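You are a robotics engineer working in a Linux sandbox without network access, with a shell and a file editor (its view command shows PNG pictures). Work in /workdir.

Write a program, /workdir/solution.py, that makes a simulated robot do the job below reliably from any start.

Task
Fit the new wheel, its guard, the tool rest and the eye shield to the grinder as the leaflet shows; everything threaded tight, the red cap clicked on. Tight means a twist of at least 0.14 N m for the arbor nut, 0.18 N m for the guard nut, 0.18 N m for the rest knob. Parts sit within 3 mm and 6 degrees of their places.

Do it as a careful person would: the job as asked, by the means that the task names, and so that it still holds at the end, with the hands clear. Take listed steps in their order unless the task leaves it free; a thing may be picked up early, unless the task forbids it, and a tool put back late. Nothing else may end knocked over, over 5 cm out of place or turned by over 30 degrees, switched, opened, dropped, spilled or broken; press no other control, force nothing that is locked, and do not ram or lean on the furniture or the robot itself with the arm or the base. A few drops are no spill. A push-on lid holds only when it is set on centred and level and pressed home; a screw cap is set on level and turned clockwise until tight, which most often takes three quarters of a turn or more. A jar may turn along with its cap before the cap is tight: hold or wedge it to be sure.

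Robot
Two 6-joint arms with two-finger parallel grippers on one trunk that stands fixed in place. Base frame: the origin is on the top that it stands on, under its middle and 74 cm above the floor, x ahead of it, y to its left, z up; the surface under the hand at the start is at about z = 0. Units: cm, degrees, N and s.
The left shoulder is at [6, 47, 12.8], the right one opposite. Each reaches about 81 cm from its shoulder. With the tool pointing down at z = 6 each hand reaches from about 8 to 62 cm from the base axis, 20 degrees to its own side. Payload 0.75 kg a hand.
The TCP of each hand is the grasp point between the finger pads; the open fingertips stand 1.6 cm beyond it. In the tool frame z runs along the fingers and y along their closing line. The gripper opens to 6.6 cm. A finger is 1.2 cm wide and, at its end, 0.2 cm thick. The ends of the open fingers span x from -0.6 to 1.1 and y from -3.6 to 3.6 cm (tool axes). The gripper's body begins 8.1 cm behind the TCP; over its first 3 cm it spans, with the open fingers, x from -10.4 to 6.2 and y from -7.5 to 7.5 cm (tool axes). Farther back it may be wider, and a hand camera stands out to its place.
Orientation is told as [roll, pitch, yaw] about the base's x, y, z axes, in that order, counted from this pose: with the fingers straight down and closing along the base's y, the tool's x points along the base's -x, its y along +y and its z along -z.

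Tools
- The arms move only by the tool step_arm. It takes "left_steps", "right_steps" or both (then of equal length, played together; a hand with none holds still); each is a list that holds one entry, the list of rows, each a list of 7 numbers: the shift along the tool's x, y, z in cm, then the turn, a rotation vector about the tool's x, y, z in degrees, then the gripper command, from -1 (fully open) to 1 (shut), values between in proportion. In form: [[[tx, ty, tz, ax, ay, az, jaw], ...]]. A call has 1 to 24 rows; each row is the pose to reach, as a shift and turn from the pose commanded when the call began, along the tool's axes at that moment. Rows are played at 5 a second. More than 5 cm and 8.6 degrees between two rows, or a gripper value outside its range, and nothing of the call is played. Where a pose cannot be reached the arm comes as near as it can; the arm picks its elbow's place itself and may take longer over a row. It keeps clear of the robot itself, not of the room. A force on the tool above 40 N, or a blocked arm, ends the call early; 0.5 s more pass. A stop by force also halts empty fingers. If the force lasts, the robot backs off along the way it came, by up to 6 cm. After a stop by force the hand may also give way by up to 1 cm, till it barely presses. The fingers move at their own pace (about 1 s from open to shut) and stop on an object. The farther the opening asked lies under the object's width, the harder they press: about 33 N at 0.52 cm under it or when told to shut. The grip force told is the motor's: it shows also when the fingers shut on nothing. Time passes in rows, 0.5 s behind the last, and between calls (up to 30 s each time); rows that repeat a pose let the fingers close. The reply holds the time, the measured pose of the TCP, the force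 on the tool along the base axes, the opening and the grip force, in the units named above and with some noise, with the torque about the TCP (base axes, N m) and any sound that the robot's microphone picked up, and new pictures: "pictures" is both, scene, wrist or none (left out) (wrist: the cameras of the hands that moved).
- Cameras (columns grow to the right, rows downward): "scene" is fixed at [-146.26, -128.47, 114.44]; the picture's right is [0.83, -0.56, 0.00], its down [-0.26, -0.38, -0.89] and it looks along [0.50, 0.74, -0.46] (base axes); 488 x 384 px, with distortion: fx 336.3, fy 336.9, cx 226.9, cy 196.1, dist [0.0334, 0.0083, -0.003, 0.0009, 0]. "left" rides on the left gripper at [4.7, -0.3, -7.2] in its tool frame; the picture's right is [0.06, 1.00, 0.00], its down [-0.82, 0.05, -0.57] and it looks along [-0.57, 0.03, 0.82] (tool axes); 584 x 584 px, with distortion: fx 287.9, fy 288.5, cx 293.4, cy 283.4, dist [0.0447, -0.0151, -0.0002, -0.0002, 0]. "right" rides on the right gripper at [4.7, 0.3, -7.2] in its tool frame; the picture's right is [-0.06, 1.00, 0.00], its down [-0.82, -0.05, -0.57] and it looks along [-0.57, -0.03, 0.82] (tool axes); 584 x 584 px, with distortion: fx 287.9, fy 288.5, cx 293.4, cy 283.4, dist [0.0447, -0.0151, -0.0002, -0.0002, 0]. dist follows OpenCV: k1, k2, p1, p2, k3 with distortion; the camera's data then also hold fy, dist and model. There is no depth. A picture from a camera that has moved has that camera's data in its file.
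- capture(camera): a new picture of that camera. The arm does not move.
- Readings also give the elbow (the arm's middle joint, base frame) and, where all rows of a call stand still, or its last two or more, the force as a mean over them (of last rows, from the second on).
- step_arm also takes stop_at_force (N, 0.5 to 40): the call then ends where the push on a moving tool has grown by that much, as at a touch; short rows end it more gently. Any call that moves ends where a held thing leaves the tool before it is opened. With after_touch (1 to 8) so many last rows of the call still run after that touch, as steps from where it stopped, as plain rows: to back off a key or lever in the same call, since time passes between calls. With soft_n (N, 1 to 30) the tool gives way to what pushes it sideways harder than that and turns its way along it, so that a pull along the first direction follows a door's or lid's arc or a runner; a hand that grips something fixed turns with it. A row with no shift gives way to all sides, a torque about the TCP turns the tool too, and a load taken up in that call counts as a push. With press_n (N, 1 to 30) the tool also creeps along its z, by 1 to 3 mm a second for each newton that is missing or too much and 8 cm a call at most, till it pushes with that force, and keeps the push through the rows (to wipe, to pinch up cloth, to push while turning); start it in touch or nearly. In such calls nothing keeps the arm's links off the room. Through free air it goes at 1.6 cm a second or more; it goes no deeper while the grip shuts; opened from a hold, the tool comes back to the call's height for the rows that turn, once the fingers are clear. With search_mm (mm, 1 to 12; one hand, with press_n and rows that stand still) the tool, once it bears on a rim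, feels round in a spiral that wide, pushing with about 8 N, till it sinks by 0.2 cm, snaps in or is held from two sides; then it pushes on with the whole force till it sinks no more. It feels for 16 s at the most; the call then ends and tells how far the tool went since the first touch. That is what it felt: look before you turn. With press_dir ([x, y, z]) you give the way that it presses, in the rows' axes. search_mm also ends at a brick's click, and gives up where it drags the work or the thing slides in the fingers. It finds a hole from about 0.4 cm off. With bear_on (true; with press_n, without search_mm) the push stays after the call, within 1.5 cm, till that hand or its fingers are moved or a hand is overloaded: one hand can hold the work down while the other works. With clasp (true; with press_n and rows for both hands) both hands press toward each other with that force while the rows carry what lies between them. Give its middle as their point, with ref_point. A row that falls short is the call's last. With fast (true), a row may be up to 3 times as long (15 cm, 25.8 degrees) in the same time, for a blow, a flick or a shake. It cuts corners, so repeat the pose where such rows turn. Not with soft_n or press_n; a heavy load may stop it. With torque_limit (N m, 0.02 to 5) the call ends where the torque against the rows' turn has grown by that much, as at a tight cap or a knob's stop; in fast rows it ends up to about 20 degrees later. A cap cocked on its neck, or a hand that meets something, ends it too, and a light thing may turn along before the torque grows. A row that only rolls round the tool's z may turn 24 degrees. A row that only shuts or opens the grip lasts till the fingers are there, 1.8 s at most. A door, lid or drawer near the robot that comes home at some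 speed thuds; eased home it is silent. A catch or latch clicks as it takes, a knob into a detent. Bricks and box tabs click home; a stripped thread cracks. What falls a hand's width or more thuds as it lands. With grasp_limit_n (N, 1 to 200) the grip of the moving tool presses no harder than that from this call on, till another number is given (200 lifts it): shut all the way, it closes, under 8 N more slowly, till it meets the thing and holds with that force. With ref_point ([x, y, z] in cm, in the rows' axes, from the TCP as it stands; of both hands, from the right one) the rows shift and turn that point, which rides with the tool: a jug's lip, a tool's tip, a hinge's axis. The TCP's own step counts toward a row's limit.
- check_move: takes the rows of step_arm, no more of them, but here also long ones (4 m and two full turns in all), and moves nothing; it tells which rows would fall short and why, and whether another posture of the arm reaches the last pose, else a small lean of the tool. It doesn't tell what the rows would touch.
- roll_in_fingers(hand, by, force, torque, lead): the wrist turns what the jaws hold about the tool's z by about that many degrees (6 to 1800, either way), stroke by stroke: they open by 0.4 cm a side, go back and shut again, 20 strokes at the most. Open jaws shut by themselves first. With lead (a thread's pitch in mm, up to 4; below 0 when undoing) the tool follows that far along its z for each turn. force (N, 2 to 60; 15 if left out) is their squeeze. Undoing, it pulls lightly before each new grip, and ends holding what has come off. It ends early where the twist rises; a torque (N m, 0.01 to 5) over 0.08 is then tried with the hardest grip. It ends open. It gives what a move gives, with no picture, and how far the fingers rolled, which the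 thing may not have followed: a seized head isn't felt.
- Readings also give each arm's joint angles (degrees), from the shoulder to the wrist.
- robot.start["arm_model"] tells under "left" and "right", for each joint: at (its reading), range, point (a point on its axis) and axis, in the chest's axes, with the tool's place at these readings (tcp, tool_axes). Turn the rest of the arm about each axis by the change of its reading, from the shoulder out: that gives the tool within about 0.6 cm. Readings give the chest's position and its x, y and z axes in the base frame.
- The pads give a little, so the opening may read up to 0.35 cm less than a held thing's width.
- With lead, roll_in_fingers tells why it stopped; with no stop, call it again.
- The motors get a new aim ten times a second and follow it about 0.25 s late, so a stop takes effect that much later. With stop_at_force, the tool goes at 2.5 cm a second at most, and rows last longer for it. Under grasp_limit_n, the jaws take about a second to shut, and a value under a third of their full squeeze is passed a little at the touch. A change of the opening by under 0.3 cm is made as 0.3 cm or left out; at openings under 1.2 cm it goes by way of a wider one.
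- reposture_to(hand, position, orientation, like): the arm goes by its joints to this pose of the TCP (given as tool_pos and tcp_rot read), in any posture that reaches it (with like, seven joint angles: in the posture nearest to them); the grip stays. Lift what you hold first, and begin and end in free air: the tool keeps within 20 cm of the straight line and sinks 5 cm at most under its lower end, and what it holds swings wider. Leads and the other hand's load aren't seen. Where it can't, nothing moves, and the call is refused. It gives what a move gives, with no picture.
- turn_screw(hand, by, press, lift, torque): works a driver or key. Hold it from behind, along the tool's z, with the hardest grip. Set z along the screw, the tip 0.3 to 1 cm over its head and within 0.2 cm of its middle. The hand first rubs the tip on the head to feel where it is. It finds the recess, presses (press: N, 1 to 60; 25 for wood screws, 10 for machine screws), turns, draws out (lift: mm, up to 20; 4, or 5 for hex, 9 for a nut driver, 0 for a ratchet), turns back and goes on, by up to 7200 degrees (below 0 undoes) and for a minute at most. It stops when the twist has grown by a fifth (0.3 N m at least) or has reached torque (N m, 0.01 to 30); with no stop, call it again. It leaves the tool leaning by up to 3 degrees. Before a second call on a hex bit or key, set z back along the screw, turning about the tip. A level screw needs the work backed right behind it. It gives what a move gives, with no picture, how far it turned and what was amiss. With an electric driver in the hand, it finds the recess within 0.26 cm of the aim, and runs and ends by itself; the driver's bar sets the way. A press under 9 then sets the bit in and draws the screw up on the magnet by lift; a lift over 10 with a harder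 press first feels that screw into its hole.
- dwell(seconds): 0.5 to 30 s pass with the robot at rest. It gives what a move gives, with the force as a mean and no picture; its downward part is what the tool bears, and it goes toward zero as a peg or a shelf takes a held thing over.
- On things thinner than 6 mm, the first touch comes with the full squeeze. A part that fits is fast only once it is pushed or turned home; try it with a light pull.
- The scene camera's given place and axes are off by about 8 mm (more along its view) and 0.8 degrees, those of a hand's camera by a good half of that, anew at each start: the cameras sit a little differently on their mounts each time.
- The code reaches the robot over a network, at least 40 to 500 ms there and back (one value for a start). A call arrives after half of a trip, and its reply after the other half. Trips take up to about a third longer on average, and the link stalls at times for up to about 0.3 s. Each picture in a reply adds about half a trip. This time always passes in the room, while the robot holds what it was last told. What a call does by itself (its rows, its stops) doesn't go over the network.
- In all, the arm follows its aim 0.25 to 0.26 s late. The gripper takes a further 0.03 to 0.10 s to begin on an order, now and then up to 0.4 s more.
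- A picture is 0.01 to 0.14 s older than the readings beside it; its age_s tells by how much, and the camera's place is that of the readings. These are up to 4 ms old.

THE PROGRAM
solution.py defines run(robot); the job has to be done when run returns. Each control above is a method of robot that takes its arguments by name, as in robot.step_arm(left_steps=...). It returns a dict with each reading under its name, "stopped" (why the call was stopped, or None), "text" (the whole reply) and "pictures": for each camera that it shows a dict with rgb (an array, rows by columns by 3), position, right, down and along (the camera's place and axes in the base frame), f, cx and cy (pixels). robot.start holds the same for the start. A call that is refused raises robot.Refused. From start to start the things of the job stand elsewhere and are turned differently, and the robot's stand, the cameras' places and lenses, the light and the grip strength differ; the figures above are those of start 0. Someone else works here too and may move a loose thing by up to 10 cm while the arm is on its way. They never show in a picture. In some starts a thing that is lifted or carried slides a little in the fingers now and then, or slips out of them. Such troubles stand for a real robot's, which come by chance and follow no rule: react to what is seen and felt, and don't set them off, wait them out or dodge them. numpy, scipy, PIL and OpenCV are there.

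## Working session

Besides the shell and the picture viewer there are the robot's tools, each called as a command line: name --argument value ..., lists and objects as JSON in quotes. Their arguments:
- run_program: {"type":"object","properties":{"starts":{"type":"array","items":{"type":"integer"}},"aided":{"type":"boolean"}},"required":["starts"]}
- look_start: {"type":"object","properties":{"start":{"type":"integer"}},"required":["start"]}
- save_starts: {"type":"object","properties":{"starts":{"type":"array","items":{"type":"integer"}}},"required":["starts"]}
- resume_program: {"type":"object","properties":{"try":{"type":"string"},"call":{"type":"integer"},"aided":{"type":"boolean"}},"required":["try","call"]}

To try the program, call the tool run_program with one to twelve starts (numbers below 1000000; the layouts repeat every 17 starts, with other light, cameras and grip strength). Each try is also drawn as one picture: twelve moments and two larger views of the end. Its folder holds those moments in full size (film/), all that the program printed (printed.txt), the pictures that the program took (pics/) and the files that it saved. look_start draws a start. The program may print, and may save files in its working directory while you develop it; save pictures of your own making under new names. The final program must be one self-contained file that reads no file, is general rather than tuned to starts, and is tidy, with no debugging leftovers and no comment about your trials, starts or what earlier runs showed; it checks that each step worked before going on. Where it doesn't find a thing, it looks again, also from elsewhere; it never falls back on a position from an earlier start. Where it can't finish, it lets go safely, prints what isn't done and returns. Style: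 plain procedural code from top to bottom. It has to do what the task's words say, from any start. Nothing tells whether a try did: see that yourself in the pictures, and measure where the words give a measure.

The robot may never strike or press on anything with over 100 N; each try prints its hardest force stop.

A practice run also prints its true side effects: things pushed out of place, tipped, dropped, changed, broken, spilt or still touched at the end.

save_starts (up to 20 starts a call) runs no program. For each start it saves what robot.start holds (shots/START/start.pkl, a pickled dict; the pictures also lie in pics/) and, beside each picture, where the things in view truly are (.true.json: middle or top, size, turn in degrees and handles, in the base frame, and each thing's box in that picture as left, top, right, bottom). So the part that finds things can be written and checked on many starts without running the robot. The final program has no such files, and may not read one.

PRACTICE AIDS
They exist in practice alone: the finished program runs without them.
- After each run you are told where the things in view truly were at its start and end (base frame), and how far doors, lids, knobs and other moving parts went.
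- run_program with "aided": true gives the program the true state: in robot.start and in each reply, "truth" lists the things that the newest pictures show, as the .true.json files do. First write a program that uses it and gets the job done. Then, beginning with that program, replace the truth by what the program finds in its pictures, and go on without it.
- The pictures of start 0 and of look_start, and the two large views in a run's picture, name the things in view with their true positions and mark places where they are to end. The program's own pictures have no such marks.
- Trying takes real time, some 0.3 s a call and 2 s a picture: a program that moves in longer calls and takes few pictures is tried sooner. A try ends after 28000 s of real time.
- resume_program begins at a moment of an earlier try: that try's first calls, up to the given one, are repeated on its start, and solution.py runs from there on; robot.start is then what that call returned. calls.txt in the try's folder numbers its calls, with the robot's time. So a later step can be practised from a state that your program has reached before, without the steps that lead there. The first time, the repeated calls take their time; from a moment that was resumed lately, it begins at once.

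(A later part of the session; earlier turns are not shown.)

View /workdir/runs/026_start1039/film.png

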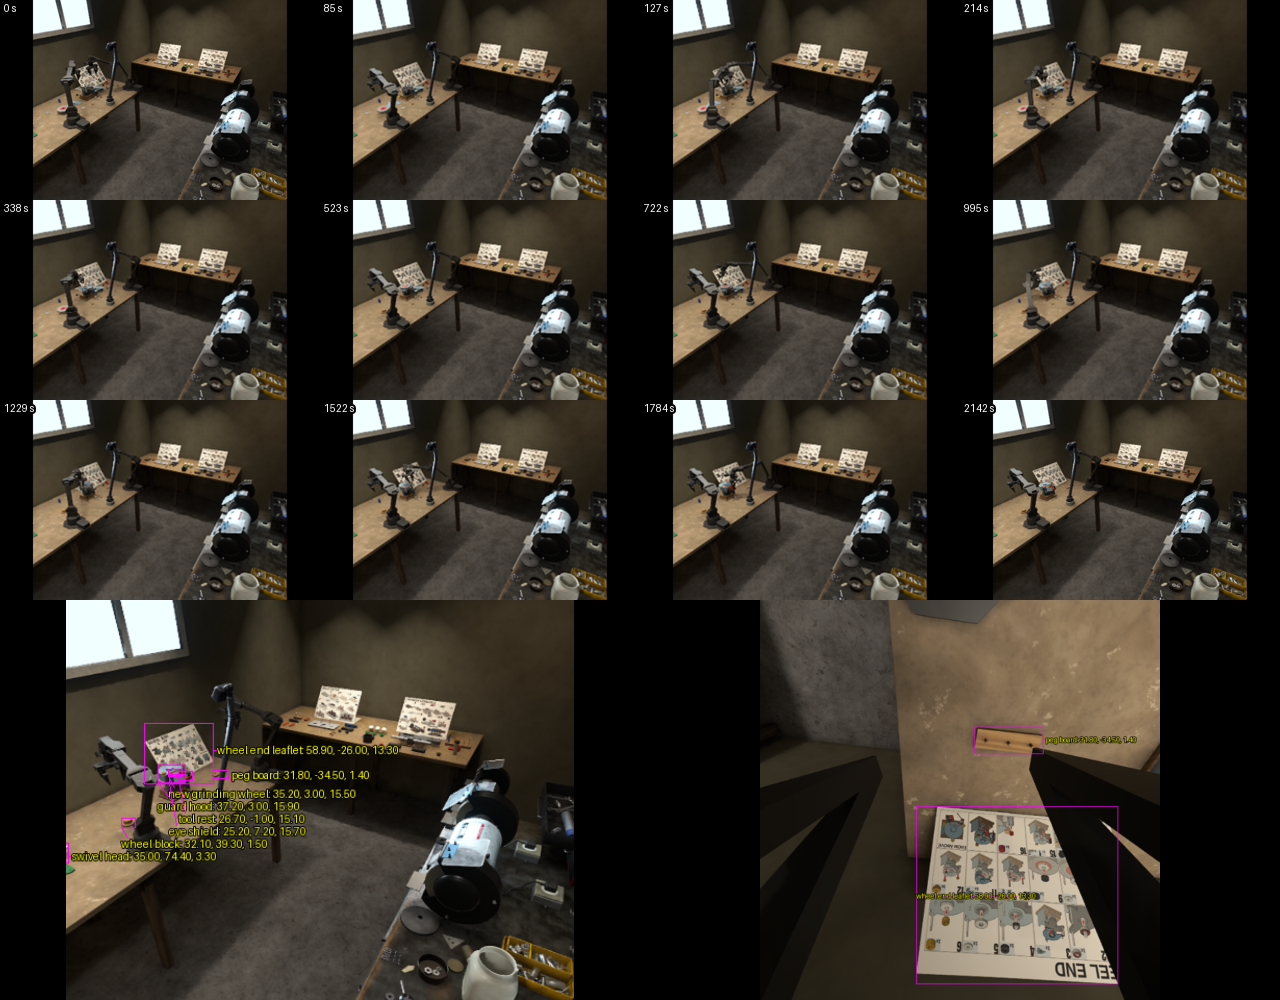

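```bash
cd /workdir && for s in 1038 1039 1040 1052; do echo "#### $s"; n=$(grep -n "force" runs/026_start$s/out.txt | head -1 | cut -d: -f1); sed -n "$((n-12)),$((n+10))p" runs/026_start$s/out.txt | cut -c1-200; done
```

```text
#### 1038
307 LOST right [ 13.33 -22.3    5.89] l0.5 y0
311 search guard nut [ 13.33 -22.3    5.89] 3 [(0.7, '[ 10.09 -25.02  -0.  ] l0.0 y-0'), (0.69, '[ 10.18 -25.04   1.54] l179.9 y0'), (0.65, '[ 10.56 -24.62   0.09] l32.9 y76')] true 
315 search guard nut [ 10.09 -25.02   1.05] 3 [(0.8, '[ 10.15 -25.04   1.67] l179.4 y-0'), (0.64, '[ 10.1  -25.01  -0.  ] l0.0 y0'), (0.37, '[  9.89 -25.11   0.19] l47.4 y-155')] true 
315 ===== guard nut 0.06 right 10.0 [ 32.8  -43.38   0.  ] l0.0 y0  1415 94
318   close 0.83 0.81 [ 32.81 -43.42   0.  ] l0.0 y0 true 
319   close 0.82 0.79 [ 32.83 -43.42   0.  ] l0.0 y0 true 
321   near [ 0.04  0.04 -0.06] F [1.9 1.1 4.5] T [-0.03  0.19 -0.05] w 4.4 g 0.0
323 picked F [ 0.3  1.1 -6.4] T [ 0.02 -0.18  0.01] w 2.48 g 33.1 [-0.09  0.   -0.16] rot [ 0.1 -0.3 -0.1]
327    fits [0.83, 0.83, 0.83, 0.83]
327 measured 0.83 [-0.01 -0.09  0.11 -0.1   0.02  0.  ] [ 48.47 -22.2   19.45] l0.4 y90 true 
327 aim [0.13 0.01 1.75] rot [-0.2  0.3  0.2] F [10.9  5.9  3.5] T [-0.17  0.16 -0.02] w 2.48 g 32.7
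328   sink 18.85 [ 0.02 -0.03  1.18] rot [-0.   0.1 -0. ] F [11.9  6.1  3.1] T [-0.13  0.16  0.01] w 2.48 g 33.2
329   ! step_arm stopped in row 13 (right hand): the force on the tool passed its limit at 40 N (the readings are from after the stop); the commanded pose is now the measured one
329   sink 18.05 [-0.01 -0.15  0.74] rot [-0.2 -0.2  0.3] F [1.  0.4 0.9] T [-0.06  0.05  0.05] w 2.48 g 33.4
330    fits [0.77, 0.78, 0.78, 0.78]
330 measured 0.77 [-0.01  0.13 -0.05  0.17 -0.19 -0.  ] [ 48.28 -22.3   18.41] l0.3 y90 true 
330 down True
331 swing 84.0 -84.0
332  turned 0 0.53 0 -84 0.19  F [-6.4 -4.  -8.3] T [ 0.29 -0.21  0.04] w 2.46 g 32.6 true 
334    fits [0.8]
334  nut 0.8 [0.   0.04 0.57] rot [-0.1 -0.   0. ]
334   mend [ 0.04 -0.   -0.34]
336  turned 1 0.53 84 -84 0.19  F [-8.5 -5.8 -4.9] T [ 0.19 -0.12  0.03] w 2.43 g 33.3 true 
#### 1039
388   ! step_arm stopped in row 4 (left hand): the torque grew by the amount asked; the commanded pose is now the measured one
388  turned 19 0.0 -15 -28 0.31 HALT F [ 0.1  1.6 -4.6] T [-0.17 -0.02 -0.21] w 2.46 g 31.6 true 
390 STEP 12 guard nut 1827
390 ===== guard nut 0.05 left 10.0 [16.29 12.46  0.  ] l0.0 y12  1829 109
392   close 0.85 0.75 [16.28 12.49  0.  ] l0.0 y12 true 
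393   close 0.81 0.8 [16.31 12.48  0.  ] l0.0 y12 true 
395   near [ 0.03 -0.    0.02] F [-0.8 -1.4  2.8] T [0.14 0.06 0.13] w 4.41 g 0.1
397 picked F [ 0.7  0.6 -5.4] T [-0.16 -0.09 -0.02] w 2.5 g 31.1 [ 0.08  0.   -0.06] rot [ 0.1 -0.1 -0. ]
401    fits [0.67, 0.67, 0.67, 0.68]
401 measured 0.67 [-0.01  0.01  0.02  0.19  0.01 -0.  ] [31.45 10.66 19.81] l0.5 y54 true 
401 aim [0.01 0.13 2.11] rot [ 0.5  0.3 -0.2] F [ 5.9 -9.   2.5] T [0.14 0.03 0.03] w 2.5 g 31.1
402   sink 18.85 [-0.05  0.04  1.31] rot [-0.  -0.1 -0.2] F [ 6.2 -8.   3.4] T [0.17 0.08 0.03] w 2.5 g 30.5
403   ! step_arm stopped in row 10 (left hand): the force on the tool passed its limit at 40 N (the readings are from after the stop); the commanded pose is now the measured one
403   sink 18.05 [0.07 0.08 0.83] rot [-0.1 -0.3 -0.3] F [ 1.9 -3.4  2.3] T [0.15 0.09 0.01] w 2.46 g 31.2
404    fits [0.71, 0.72, 0.72, 0.72]
404 measured 0.71 [-0.07 -0.08 -0.   -0.26  0.06 -0.  ] [31.44 10.52 18.52] l0.4 y54 true 
404 down False
406    fits [0.72, 0.73, 0.73, 0.73]
406 measured 0.72 [ 0.   -0.   -0.   -0.25  0.03  0.  ] [31.41 10.52 19.56] l0.3 y54 true 
406 aim [-0.03 -0.01  1.86] rot [-0.1  0.2  0. ] F [-4.5  6.6 -3.4] T [-0.13 -0.11 -0.01] w 2.46 g 30.6
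407   sink 18.85 [-0.06  0.06  1.  ] rot [ 0.4  0.2 -0. ] F [ 1.3 -1.9  2.9] T [0.14 0.15 0.01] w 2.46 g 30.6
408   sink 18.05 [ 0.02 -0.02  0.69] rot [-0.5 -0.4  0.1] F [ 4.9 -7.   4.6] T [-0.02  0.1   0.03] w 2.46 g 31.7
409    fits [0.72, 0.7, 0.71, 0.71]
#### 1040
187    fits [0.71, 0.72, 0.72]
187 seen 0.71 [ 0.08 -0.02  0.09] rot [ 0.8 -0.1 -0. ] true 
187 STEP 6 flange 921
187 ===== arbor nut 1.07 right 20.0 [10.75 -7.87  0.  ] l0.0 y72  921 79
190   close 0.79 0.49 [10.76 -7.87  0.  ] l0.0 y72 true 
191   close 0.65 0.54 [10.8  -7.81  0.  ] l0.0 y72 true 
193   near [0.06 0.23 0.1 ] F [-0.5 -2.2  1.4] T [0.17 0.06 0.02] w 4.79 g 0.0
195 picked F [ 0.1  0.2 -3.6] T [ 0.13 -0.06  0.04] w 2.81 g 33.4 [ 0.32  0.   -0.06] rot [ 0.2  0.5 -0.1]
199    fits [0.62, 0.61, 0.61, 0.61]
199 measured 0.62 [-0.02 -0.02 -0.    0.51  0.03  0.  ] [40.06 -1.99 19.57] l0.7 y90 true 
199 aim [ 0.05 -0.03  2.37] rot [ 0.6 -0.3 -0.2] F [ 9.9 11.4  4.3] T [-0.12  0.12 -0.01] w 2.81 g 33.0
200   sink 18.45 [-0.   -0.04  1.82] rot [ 0.4 -0.3  0.1] F [5.7 6.3 3.3] T [-0.08  0.14  0.04] w 2.81 g 32.8
201   ! step_arm stopped in row 12 (right hand): the force on the tool passed its limit at 40 N (the readings are from after the stop); the commanded pose is now the measured one
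201   sink 17.65 [ 0.01 -0.02  1.  ] rot [0.1 0.2 0.3] F [-5.2 -3.7 -4.4] T [ 0.16 -0.06 -0.02] w 2.81 g 32.5
202    fits [0.59, 0.63, 0.63, 0.63]
202 measured 0.63 [ 0.01  0.15 -0.03  3.03  0.01 -0.02] [40.05 -1.83 18.15] l3.2 y90 true 
202 down True
203 swing 24.0 -96.0
204  turned 0 0.6 0 -96 0.15  F [ -5.9 -10.   -0.5] T [ 0.28 -0.05  0.09] w 2.81 g 33.0 true 
205    fits [0.79]
205  nut 0.79 [ 0.02 -0.01  0.85] rot [-0.  0. -0.]
205   mend [ 0.12 -0.06 -0.51]
207  turned 1 0.74 24 -96 0.15  F [ -6.6 -14.   -6.7] T [0.45 0.05 0.09] w 2.81 g 32.7 true 
#### 1052
143 ===== flange 1.69 left -30.0 [16.36 37.92  0.  ] l0.0 y-48  796 72
146   close 0.73 0.54 [16.35 37.89  0.  ] l0.0 y-48 true 
147   close 0.65 0.47 [16.37 37.87  0.  ] l0.0 y-48 true 
149   near [ 0.01 -0.06  0.04] F [ 3.4 -2.4 11.3] T [-0.01  0.31  0.03] w 6.2 g 0.0
151   ! step_arm stopped in row 10 (left hand): the held thing left the tool; the commanded pose is now the measured one
151 LOST left [16.13 37.58  5.6 ] l0.1 y-48
155 search flange [16.13 37.58  5.6 ] 3 [(0.88, '[15.87 37.62 -0.  ] l0.0 y0'), (0.35, '[15.21 37.92  1.77] l67.9 y177'), (0.28, '[-6.77 17.84  0.  ] l0.0 y-0')] true 
161 search flange [15.87 37.62  0.34] 3 [(0.82, '[15.92 37.59  0.  ] l0.0 y0'), (0.27, '[16.41 38.    2.06] l81.6 y16'), (0.27, '[16.41 37.9   1.97] l80.8 y-17')] true 
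161 ===== flange 1.69 left -30.0 [15.92 37.59  0.  ] l0.0 y-48  862 78
163   close 0.74 0.55 [15.91 37.58  0.  ] l0.0 y-48 true 
164   close 0.63 0.47 [15.96 37.54  0.  ] l0.0 y-48 true 
166   near [ 0.03 -0.14  0.03] F [ 4.5 -6.  21.1] T [-0.06  0.4  -0.02] w 6.2 g 0.1
167   ! step_arm stopped in row 1 (left hand): the force on the tool passed its limit at 40 N (the readings are from after the stop); the commanded pose is now the measured one
172 search flange [15.96 37.54  0.  ] 3 [(0.88, '[15.83 37.62 -0.  ] l0.0 y0'), (0.33, '[15.73 37.82  2.02] l72.7 y-167'), (0.33, '[15.73 37.59  1.93] l79.1 y6')] true 
178 search flange [15.83 37.62  0.34] 3 [(0.82, '[15.88 37.55  0.  ] l0.0 y0'), (0.34, '[15.86 37.24  2.02] l73.3 y-91'), (0.28, '[15.89 37.31  1.92] l89.1 y157')] true 
178 ===== flange 5.35 left -20.0 [15.88 37.55  0.  ] l0.0 y-24  921 84
180   close 0.72 0.41 [15.89 37.57  0.  ] l0.0 y-24 true 
181   close 0.67 0.43 [15.88 37.57  0.  ] l0.0 y-24 true 
183   near [-0.06  0.04  0.06] F [0.8 1.3 5.5] T [ 0.12  0.12 -0.07] w 6.16 g 0.1
185 picked F [ 0.9 -1.1 -5.2] T [-0.13 -0.12  0.05] w 4.29 g 30.5 [-0.09  0.    0.  ] rot [-0.3 -0.1  0.2]
189    fits [0.67, 0.69, 0.69, 0.69]
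189 measured 0.67 [-0.01  0.04  0.02  1.28  0.22  0.  ] [40.52 -1.67 19.51] l1.3 y108 true 
189 aim [-0.1   0.11  3.11] rot [1.3 0.3 0. ] F [ 10.5 -13.2   5. ] T [0.13 0.13 0.  ] w 4.25 g 29.2
```

```bash
cd /workdir && cat /tmp/c.py; python /tmp/c.py 026_start1052 143 168 | cut -c1-260; cat src/s1_kin.py | head -200
```

```text
exec(open('/workdir/dev/load.py').read())
run,a,b=sys.argv[1],int(sys.argv[2]),int(sys.argv[3])
C=pickle.load(open(f'/workdir/runs/{run}/calls.pkl','rb'))
for i in range(a-1,b):
    n,k,hs,cmd,r=C[i]
    for h in hs or ([k['hand']] if 'hand' in k else []):
        print(i+1,n[:6],h[0],'t',r.get('time'),'q',np.array(r[h+'_joint angles']).round(0),'p',np.array(r[h+'_tool_pos']),'cmd',cmd[h][0],'F',np.array(r[h+'_wrist_force']),'T',np.array(r[h+'_ft_torque']),'w',r[h+'_gripper_width'],(r.get('stopped') or '')[:50])
144 step_a r t 430.6 q [  9. -31.   0. 103.  -1. 109.   3.] p [ 23.82 -44.38  30.96] cmd [ 23.2  -44.39  31.2 ] F [5.3 0.8 4.3] T [ 0.01 -0.21 -0.02] w 6.59 
145 repost l t 431.6 q [ 53.  33.   0.  40.  12.  90. -28.] p [36.37 -0.02 25.11] cmd [36.17  0.36 27.94] F [-2.7  3.2 -4.4] T [-0.1  -0.07  0.04] w 5.54 
146 step_a l t 435.8 q [ 44.  -3.   0. 132.   0.  81.  -1.] p [18.46 34.96  6.91] cmd [18.44 34.97  6.77] F [ 1.7 -0.2  2.7] T [ 0.1   0.16 -0.01] w 6.59 
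147 step_a l t 438.1 q [ 44.  -1.   0. 138.   0.  73.  -1.] p [17.17 36.16  3.57] cmd [17.08 36.28  3.44] F [ 0.1 -2.   3.5] T [0.1  0.11 0.01] w 6.2 
148 step_a l t 439.9 q [ 44.   0.   0. 141.   0.  70.  -1.] p [16.65 36.78  2.31] cmd [16.62 36.89  2.14] F [ 0.8 -1.1  2.7] T [ 0.11  0.13 -0.05] w 6.2 
149 step_a l t 441.5 q [ 44.   1.   0. 142.   0.  68.  -1.] p [16.46 36.97  1.71] cmd [16.39 37.16  1.52] F [ 3.4 -2.4 11.3] T [-0.01  0.31  0.03] w 6.2 
150 step_a l t 443.4 q [ 44.   1.   0. 142.   0.  68.  -1.] p [16.24 36.81  1.71] cmd [16.39 37.16  1.52] F [ 3.7 -7.2 20.9] T [0.05 0.4  0.07] w 4.17 
151 step_a l t 446.7 q [ 44.  -9.   0. 138.   1.  82.  -1.] p [16.21 36.73  7.31] cmd [16.55 36.43  7.97] F [-0.1  0.6 -0.5] T [0.08 0.1  0.  ] w 0.0 stopped in row 10 (left hand): the held thing left
152 repost l t 447.8 q [ 44.  -9.   0. 138.   1.  82.  -1.] p [16.2  36.72  7.31] cmd [16.36 36.57  7.5 ] F [-0.5  2.5  0.2] T [-0.13 -0.05  0.01] w 0.0 
153 step_a l t 452.7 q [  24.  -37.    0.  127.   -5.   83. -138.] p [24.37 40.64 20.69] cmd [24.52 40.55 21.39] F [ 1.5 -0.9 -4.1] T [-0.01 -0.05 -0.02] w 6.59 
154 step_a l t 456.1 q [ 17. -48.   0. 132.  -8.  97. -88.] p [17.3  46.4  20.53] cmd [17.13 46.49 20.54] F [ 5.1 -1.9  2.5] T [-0.1  -0.13 -0.01] w 6.59 
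155 step_a l t 460.7 q [ 67. -50.   0. 133.  11. 101.  70.] p [ 6.07 37.04 20.58] cmd [ 6.03 37.03 20.72] F [ 2.4 -1.9  1.9] T [ 0.   -0.06 -0.01] w 6.59 
156 step_a l t 467.9 q [  23.  -31.    0.  128.    5.   87. -140.] p [21.81 38.53 18.01] cmd [21.7  38.56 17.63] F [-0.3 -1.5  2.4] T [ 0.03  0.13 -0.01] w 6.59 
157 step_a l t 469.9 q [  22.  -26.    0.  145.    5.   65. -142.] p [21.01 39.16  7.77] cmd [20.89 39.    7.54] F [ 0.4 -1.   3.2] T [0.08 0.16 0.01] w 6.59 
158 step_a l t 475.8 q [ 53. -26.   0. 146.   0.  64.  71.] p [16.09 33.6   7.44] cmd [16.17 33.52  7.52] F [-0.4  1.9  2.4] T [0.11 0.13 0.02] w 6.59 
159 step_a l t 478.8 q [ 64. -26.   0. 146.  -2.  64. 142.] p [13.99 32.29  7.44] cmd [14.1  32.14  7.52] F [-2.3  1.8  1.1] T [ 0.09 -0.02 -0.03] w 6.59 
160 step_a l t 484.6 q [ -22.  -41.    0.  135.    5.   89. -119.] p [19.12 50.37 17.27] cmd [19.28 50.44 17.94] F [ 2.5 -0.2 -3.6] T [ 0.13 -0.12  0.01] w 6.59 
161 step_a l t 486.3 q [ -26.  -42.    0.  135.    6.   90. -129.] p [18.71 50.95 17.6 ] cmd [18.93 50.93 18.26] F [ 2.7  0.6 -4.2] T [ 0.18 -0.13  0.02] w 6.59 
162 repost l t 491.5 q [ -26.  -42.    0.  135.    6.   90. -129.] p [18.75 51.   17.7 ] cmd [18.93 50.93 18.26] F [3.2 1.5 3.2] T [-0.11  0.16  0.01] w 6.59 
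163 step_a l t 495.1 q [ 45.  -3.   0. 132.   1.  81.  -1.] p [18.21 34.48  6.95] cmd [18.36 34.17  6.99] F [-3.3  3.9  1.2] T [0.02 0.17 0.03] w 6.59 
164 step_a l t 497.4 q [ 45.  -1.   0. 139.   1.  73.  -0.] p [16.67 35.94  3.58] cmd [16.54 36.04  3.44] F [ 1.4 -0.7  2.8] T [ 0.1   0.09 -0.03] w 6.2 
165 step_a l t 499.2 q [ 45.   0.   0. 141.   1.  70.   0.] p [16.18 36.47  2.27] cmd [16.17 36.63  2.14] F [ 0.1 -0.5  2.1] T [ 0.08  0.12 -0.03] w 6.2 
166 step_a l t 500.8 q [ 45.   1.   0. 141.   1.  68.  -0.] p [16.08 36.59  1.7 ] cmd [15.97 36.89  1.53] F [ 4.5 -6.  21.1] T [-0.06  0.4  -0.02] w 6.2 
167 step_a l t 502.0 q [ 45.   1.   0. 142.  -0.  68.  -1.] p [16.34 36.89  1.74] cmd [15.97 36.89  1.53] F [ 7.6  2.2 12.9] T [-0.28  0.17  0.06] w 5.15 stopped in row 1 (left hand): the force on the too
168 step_a l t 504.6 q [ 45.  -3.   0. 132.   1.  81.  -0.] p [17.97 34.42  6.76] cmd [18.51 34.09  7.51] F [ 0.4  0.1 -4.9] T [-0.12 -0.15 -0.05] w 6.16 
"""Fits wheel, guard, tool rest and eye shield to a bench grinder with two arms.

The arms first look the bench over and calibrate themselves on what they see. Then each part of
the leaflet is found, picked up, measured in the fingers, set on its pin and checked in place.
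Lengths are in cm, angles in degrees. A pose is a pair (position, rotation matrix) in the base frame.
"""
import functools
import math
import re

import cv2
import numpy as np
from scipy.spatial import ConvexHull, KDTree
from scipy.spatial.transform import Rotation

cv2.setNumThreads(1)

# ----------------------------------------------------------------------------- geometry of the arms

HANDS = ('left', 'right')
SHOULDER = {'left': np.array([6., 47., 12.81]), 'right': np.array([6., -47., 12.81])}
ELBOW_OFFSET, UPPER_ARM, FOREARM, HAND_LENGTH = 5.955, 30., 30., 19.98
JOINT_MIN = np.array([-175., -104., 2., -175., -105., -175.])
JOINT_MAX = np.array([175., 70., 178., 175., 126., 175.])
TOOL_DOWN = np.diag([-1., 1., -1.])
WRIST_TO_TOOL = np.array([[0., 0., 1.], [0., 1., 0.], [-1., 0., 0.]])
UP = np.array([0., 0., 1.])
OPEN = 6.6

# Joint offsets (6), shift (3) and turn (3) of the camera on its mount, per arm; found anew in each run.
calibration = {hand: np.zeros(12) for hand in HANDS}


def rot_x(angle):
    c, s = math.cos(math.radians(angle)), math.sin(math.radians(angle))
    return np.array([[1., 0., 0.], [0., c, -s], [0., s, c]])


def rot_y(angle):
    c, s = math.cos(math.radians(angle)), math.sin(math.radians(angle))
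    return np.array([[c, 0., s], [0., 1., 0.], [-s, 0., c]])


def rot_z(angle):
    c, s = math.cos(math.radians(angle)), math.sin(math.radians(angle))
    return np.array([[c, -s, 0.], [s, c, 0.], [0., 0., 1.]])


def rot_vec(vector):
    return cv2.Rodrigues(np.radians(np.asarray(vector, float)))[0]


def vec_of(rotation):
    return Rotation.from_matrix(rotation).as_rotvec(degrees=True)


def wrap(angle):
    return (angle + 180.) % 360. - 180.


def heading(vector):
    return math.degrees(math.atan2(vector[1], vector[0]))


def norm(vector):
    return float(np.linalg.norm(vector))


def compose(a, b):
    return a[0] + a[1] @ b[0], a[1] @ b[1]


def invert(a):
    return -a[1].T @ a[0], a[1].T


def shifted(pose, by):
    return pose[0] + np.asarray(by, float), pose[1]


def at_height(pose, height):
    return np.r_[pose[0][:2], height], pose[1]


def upright(x, y, z=0., yaw=0.):
    return np.array([x, y, z], float), rot_z(yaw)


def yaw_of(pose):
    return heading(pose[1][:, 0])


def lean_of(pose):
    return math.degrees(math.acos(max(-1., min(1., pose[1][2, 2]))))


def tool_axes(azimuth, tilt):
    """Fingers closing level, leaning from straight down by tilt toward the azimuth."""
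    return rot_z(azimuth) @ rot_y(-tilt) @ TOOL_DOWN


def arm_points(hand, q):
    """Elbow, wrist and tool pose for the six joint angles."""
    waist = rot_z(q[0])
    elbow = SHOULDER[hand] + waist @ rot_y(q[1]) @ (ELBOW_OFFSET, 0., UPPER_ARM)
    forearm = waist @ rot_y(q[1] + q[2] - 90.)
    wrist = elbow + FOREARM * forearm[:, 0]
    axes = forearm @ rot_x(q[3]) @ rot_y(q[4]) @ rot_x(q[5]) @ WRIST_TO_TOOL
    return elbow, wrist, (wrist + HAND_LENGTH * axes[:, 2], axes)


def forward(hand, q):
    return arm_points(hand, q)[2]


def inverse(hand, pose):
    """Joint angles for a tool pose, elbow up and wrist unflipped; None if it is too far."""
    wrist = pose[0] - HAND_LENGTH * pose[1][:, 2] - SHOULDER[hand]
    upper = math.hypot(ELBOW_OFFSET, UPPER_ARM)
    cosine = (wrist @ wrist - upper ** 2 - FOREARM ** 2) / (2 * upper * FOREARM)
    if abs(cosine) > 1:
        return None
    bend, offset = math.acos(cosine), math.atan2(ELBOW_OFFSET, UPPER_ARM)
    q1 = heading(wrist)
    q2 = math.degrees(math.atan2(math.hypot(wrist[0], wrist[1]), wrist[2]) - offset
                      - math.atan2(FOREARM * math.sin(bend), upper + FOREARM * cosine))
    q3 = math.degrees(bend + offset)
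    w = (rot_z(q1) @ rot_y(q2 + q3 - 90.)).T @ pose[1] @ WRIST_TO_TOOL.T
    return np.array([q1, q2, q3, math.degrees(math.atan2(w[1, 0], -w[2, 0])),
                     math.degrees(math.acos(max(-1., min(1., w[0, 0])))), math.degrees(math.atan2(w[0, 1], w[0, 2]))])


def jacobian(hand, q):
    """Tool shift (cm) and turn (degrees), in base axes, for a degree of each joint."""
    elbow, wrist, (tcp, axes) = arm_points(hand, q)
    across = rot_z(q[0])[:, 1]
    forearm = rot_z(q[0]) @ rot_y(q[1] + q[2] - 90.) @ rot_x(q[3])
    turn = np.array([UP, across, across, forearm[:, 0], forearm[:, 1], axes[:, 2]])
    lever = tcp - np.array([SHOULDER[hand], SHOULDER[hand], elbow, wrist, wrist, wrist])
    return np.vstack([np.radians(np.cross(turn, lever)).T, turn.T])


def pose_error(goal, pose):
    return np.r_[goal[0] - pose[0], vec_of(goal[1] @ pose[1].T)]


def read_joints(reply, hand):
    """The motors' angles, sharpened with the finer reading of the tool's position."""
    q = np.array(reply[hand + '_joint angles'], float)[[0, 1, 3, 4, 5, 6]]
    if hand == 'left':
        q = q * (-1, 1, 1, -1, 1, -1)
    roll, pitch, yaw = reply[hand + '_tcp_rot']
    told = np.array(reply[hand + '_tool_pos'], float), rot_z(yaw) @ rot_y(pitch) @ rot_x(roll) @ TOOL_DOWN
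    weight = 1 / np.array([.012, .012, .012, .06, .06, .06])
    system = np.vstack([jacobian(hand, q) * weight[:, None], np.eye(6) / .035])
    return q + np.linalg.lstsq(system, np.r_[pose_error(told, forward(hand, q)) * weight, np.zeros(6)], rcond=None)[0]


def camera_mount(hand, errors):
    """Pose of a hand's camera in its tool frame."""
    side = 1. if hand == 'right' else -1.
    axes = rot_z(3.43 * side) @ rot_y(-35.11) @ rot_z(90.)
    return np.array([4.73, .29 * side, -7.17]) + errors[6:9], axes @ rot_vec(errors[9:12])


def true_tool(hand, q, errors=None):
    return forward(hand, q + (calibration[hand] if errors is None else errors)[:6])


def true_camera(hand, q, errors=None):
    errors = calibration[hand] if errors is None else errors
    return compose(true_tool(hand, q, errors), camera_mount(hand, errors))
```

```bash
cd /workdir && wc -l src/* && ls runs/026_start1052/pics | sed -n 1,400p | tr '\n' ' ' | cut -c1-3000
```

```text
   174 src/s1_kin.py
   139 src/s2a_solids.py
    23 src/s2b_hand.py
    78 src/s2c_models.py
    60 src/s3_cam.py
   151 src/s3b_fit.py
   138 src/s4_cal.py
   219 src/s5_find.py
   130 src/s5b_fallen.py
   179 src/s6_room.py
   159 src/s6b_move.py
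   215 src/s7_plan.py
    99 src/s7b_right.py
   136 src/s8_survey.py
   340 src/s9_handle.py
   279 src/t1_job.py
  2519 total
000_left.json 000_left.png 000_right.json 000_right.png 000_scene.json 000_scene.png 003_left.json 003_left.png 003_right.json 003_right.png 005_left.json 005_left.png 005_right.json 005_right.png 007_left.json 007_left.png 007_right.json 007_right.png 008_left.json 008_left.png 008_right.json 008_right.png 010_left.json 010_left.png 010_right.json 010_right.png 011_left.json 011_left.png 011_right.json 011_right.png 013_left.json 013_left.png 013_right.json 013_right.png 014_left.json 014_left.png 014_right.json 014_right.png 016_left.json 016_left.png 016_right.json 016_right.png 017_left.json 017_left.png 017_right.json 017_right.png 019_left.json 019_left.png 019_right.json 019_right.png 020_left.json 020_left.png 020_right.json 020_right.png 027_left.json 027_left.png 028_left.json 028_left.png 038_left.json 038_left.png 039_right.json 039_right.png 041_left.json 041_left.png 043_right.json 043_right.png 045_left.json 045_left.png 049_left.json 049_left.png 050_right.json 050_right.png 054_left.json 054_left.png 056_left.json 056_left.png 067_left.json 067_left.png 068_right.json 068_right.png 070_left.json 070_left.png 072_right.json 072_right.png 078_left.json 078_left.png 079_right.json 079_right.png 084_right.json 084_right.png 085_right.json 085_right.png 094_right.json 094_right.png 095_left.json 095_left.png 097_right.json 097_right.png 098_left.json 098_left.png 101_right.json 101_right.png 103_right.json 103_right.png 104_left.json 104_left.png 108_right.json 108_right.png 109_right.json 109_right.png 117_right.json 117_right.png 118_left.json 118_left.png 120_right.json 120_right.png 121_left.json 121_left.png 123_right.json 123_right.png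 124_left.json 124_left.png 129_right.json 129_right.png 130_left.json 130_left.png 133_left.json 133_left.png 134_left.json 134_left.png 143_left.json 143_left.png 144_right.json 144_right.png 146_left.json 146_left.png 147_right.json 147_right.png 148_left.json 148_left.png 149_right.json 149_right.png 151_left.json 151_left.png 153_right.json 153_right.png 156_left.json 156_left.png 157_right.json 157_right.png 161_left.json 161_left.png 162_left.json 162_left.png 170_left.json 170_left.png 171_right.json 171_right.png 172_left.json 172_left.png 173_right.json 173_right.png 175_left.json 175_left.png 177_left.json 177_left.png 178_right.json 178_right.png 181_left.json 181_left.png 182_left.json 182_left.png 189_left.json 189_left.png 190_left.json 190_left.png 191_left.json 191_left.png 194_left.json 194_left.png 196_left.json 196_left.png 198_left.json 198_left.png 200_left.json 200_left.png 202_left.json 202_left.png 208_left.json 208_left.png 209_left.json 209_left.png 210_left.json 210_left.png 213_left.json 213_left.png 215_left.json 215_left.png 217_left.json 217_left.png 219_left.json 219_left.png 220_left.json 220_left.png 228_left.json 228_left.png 229_right.json 229_right.png 231_left.json 231_left.png 232_right.json 232_right.png 237_left.json 237_left.png 238_right.json 238_right.pn
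```

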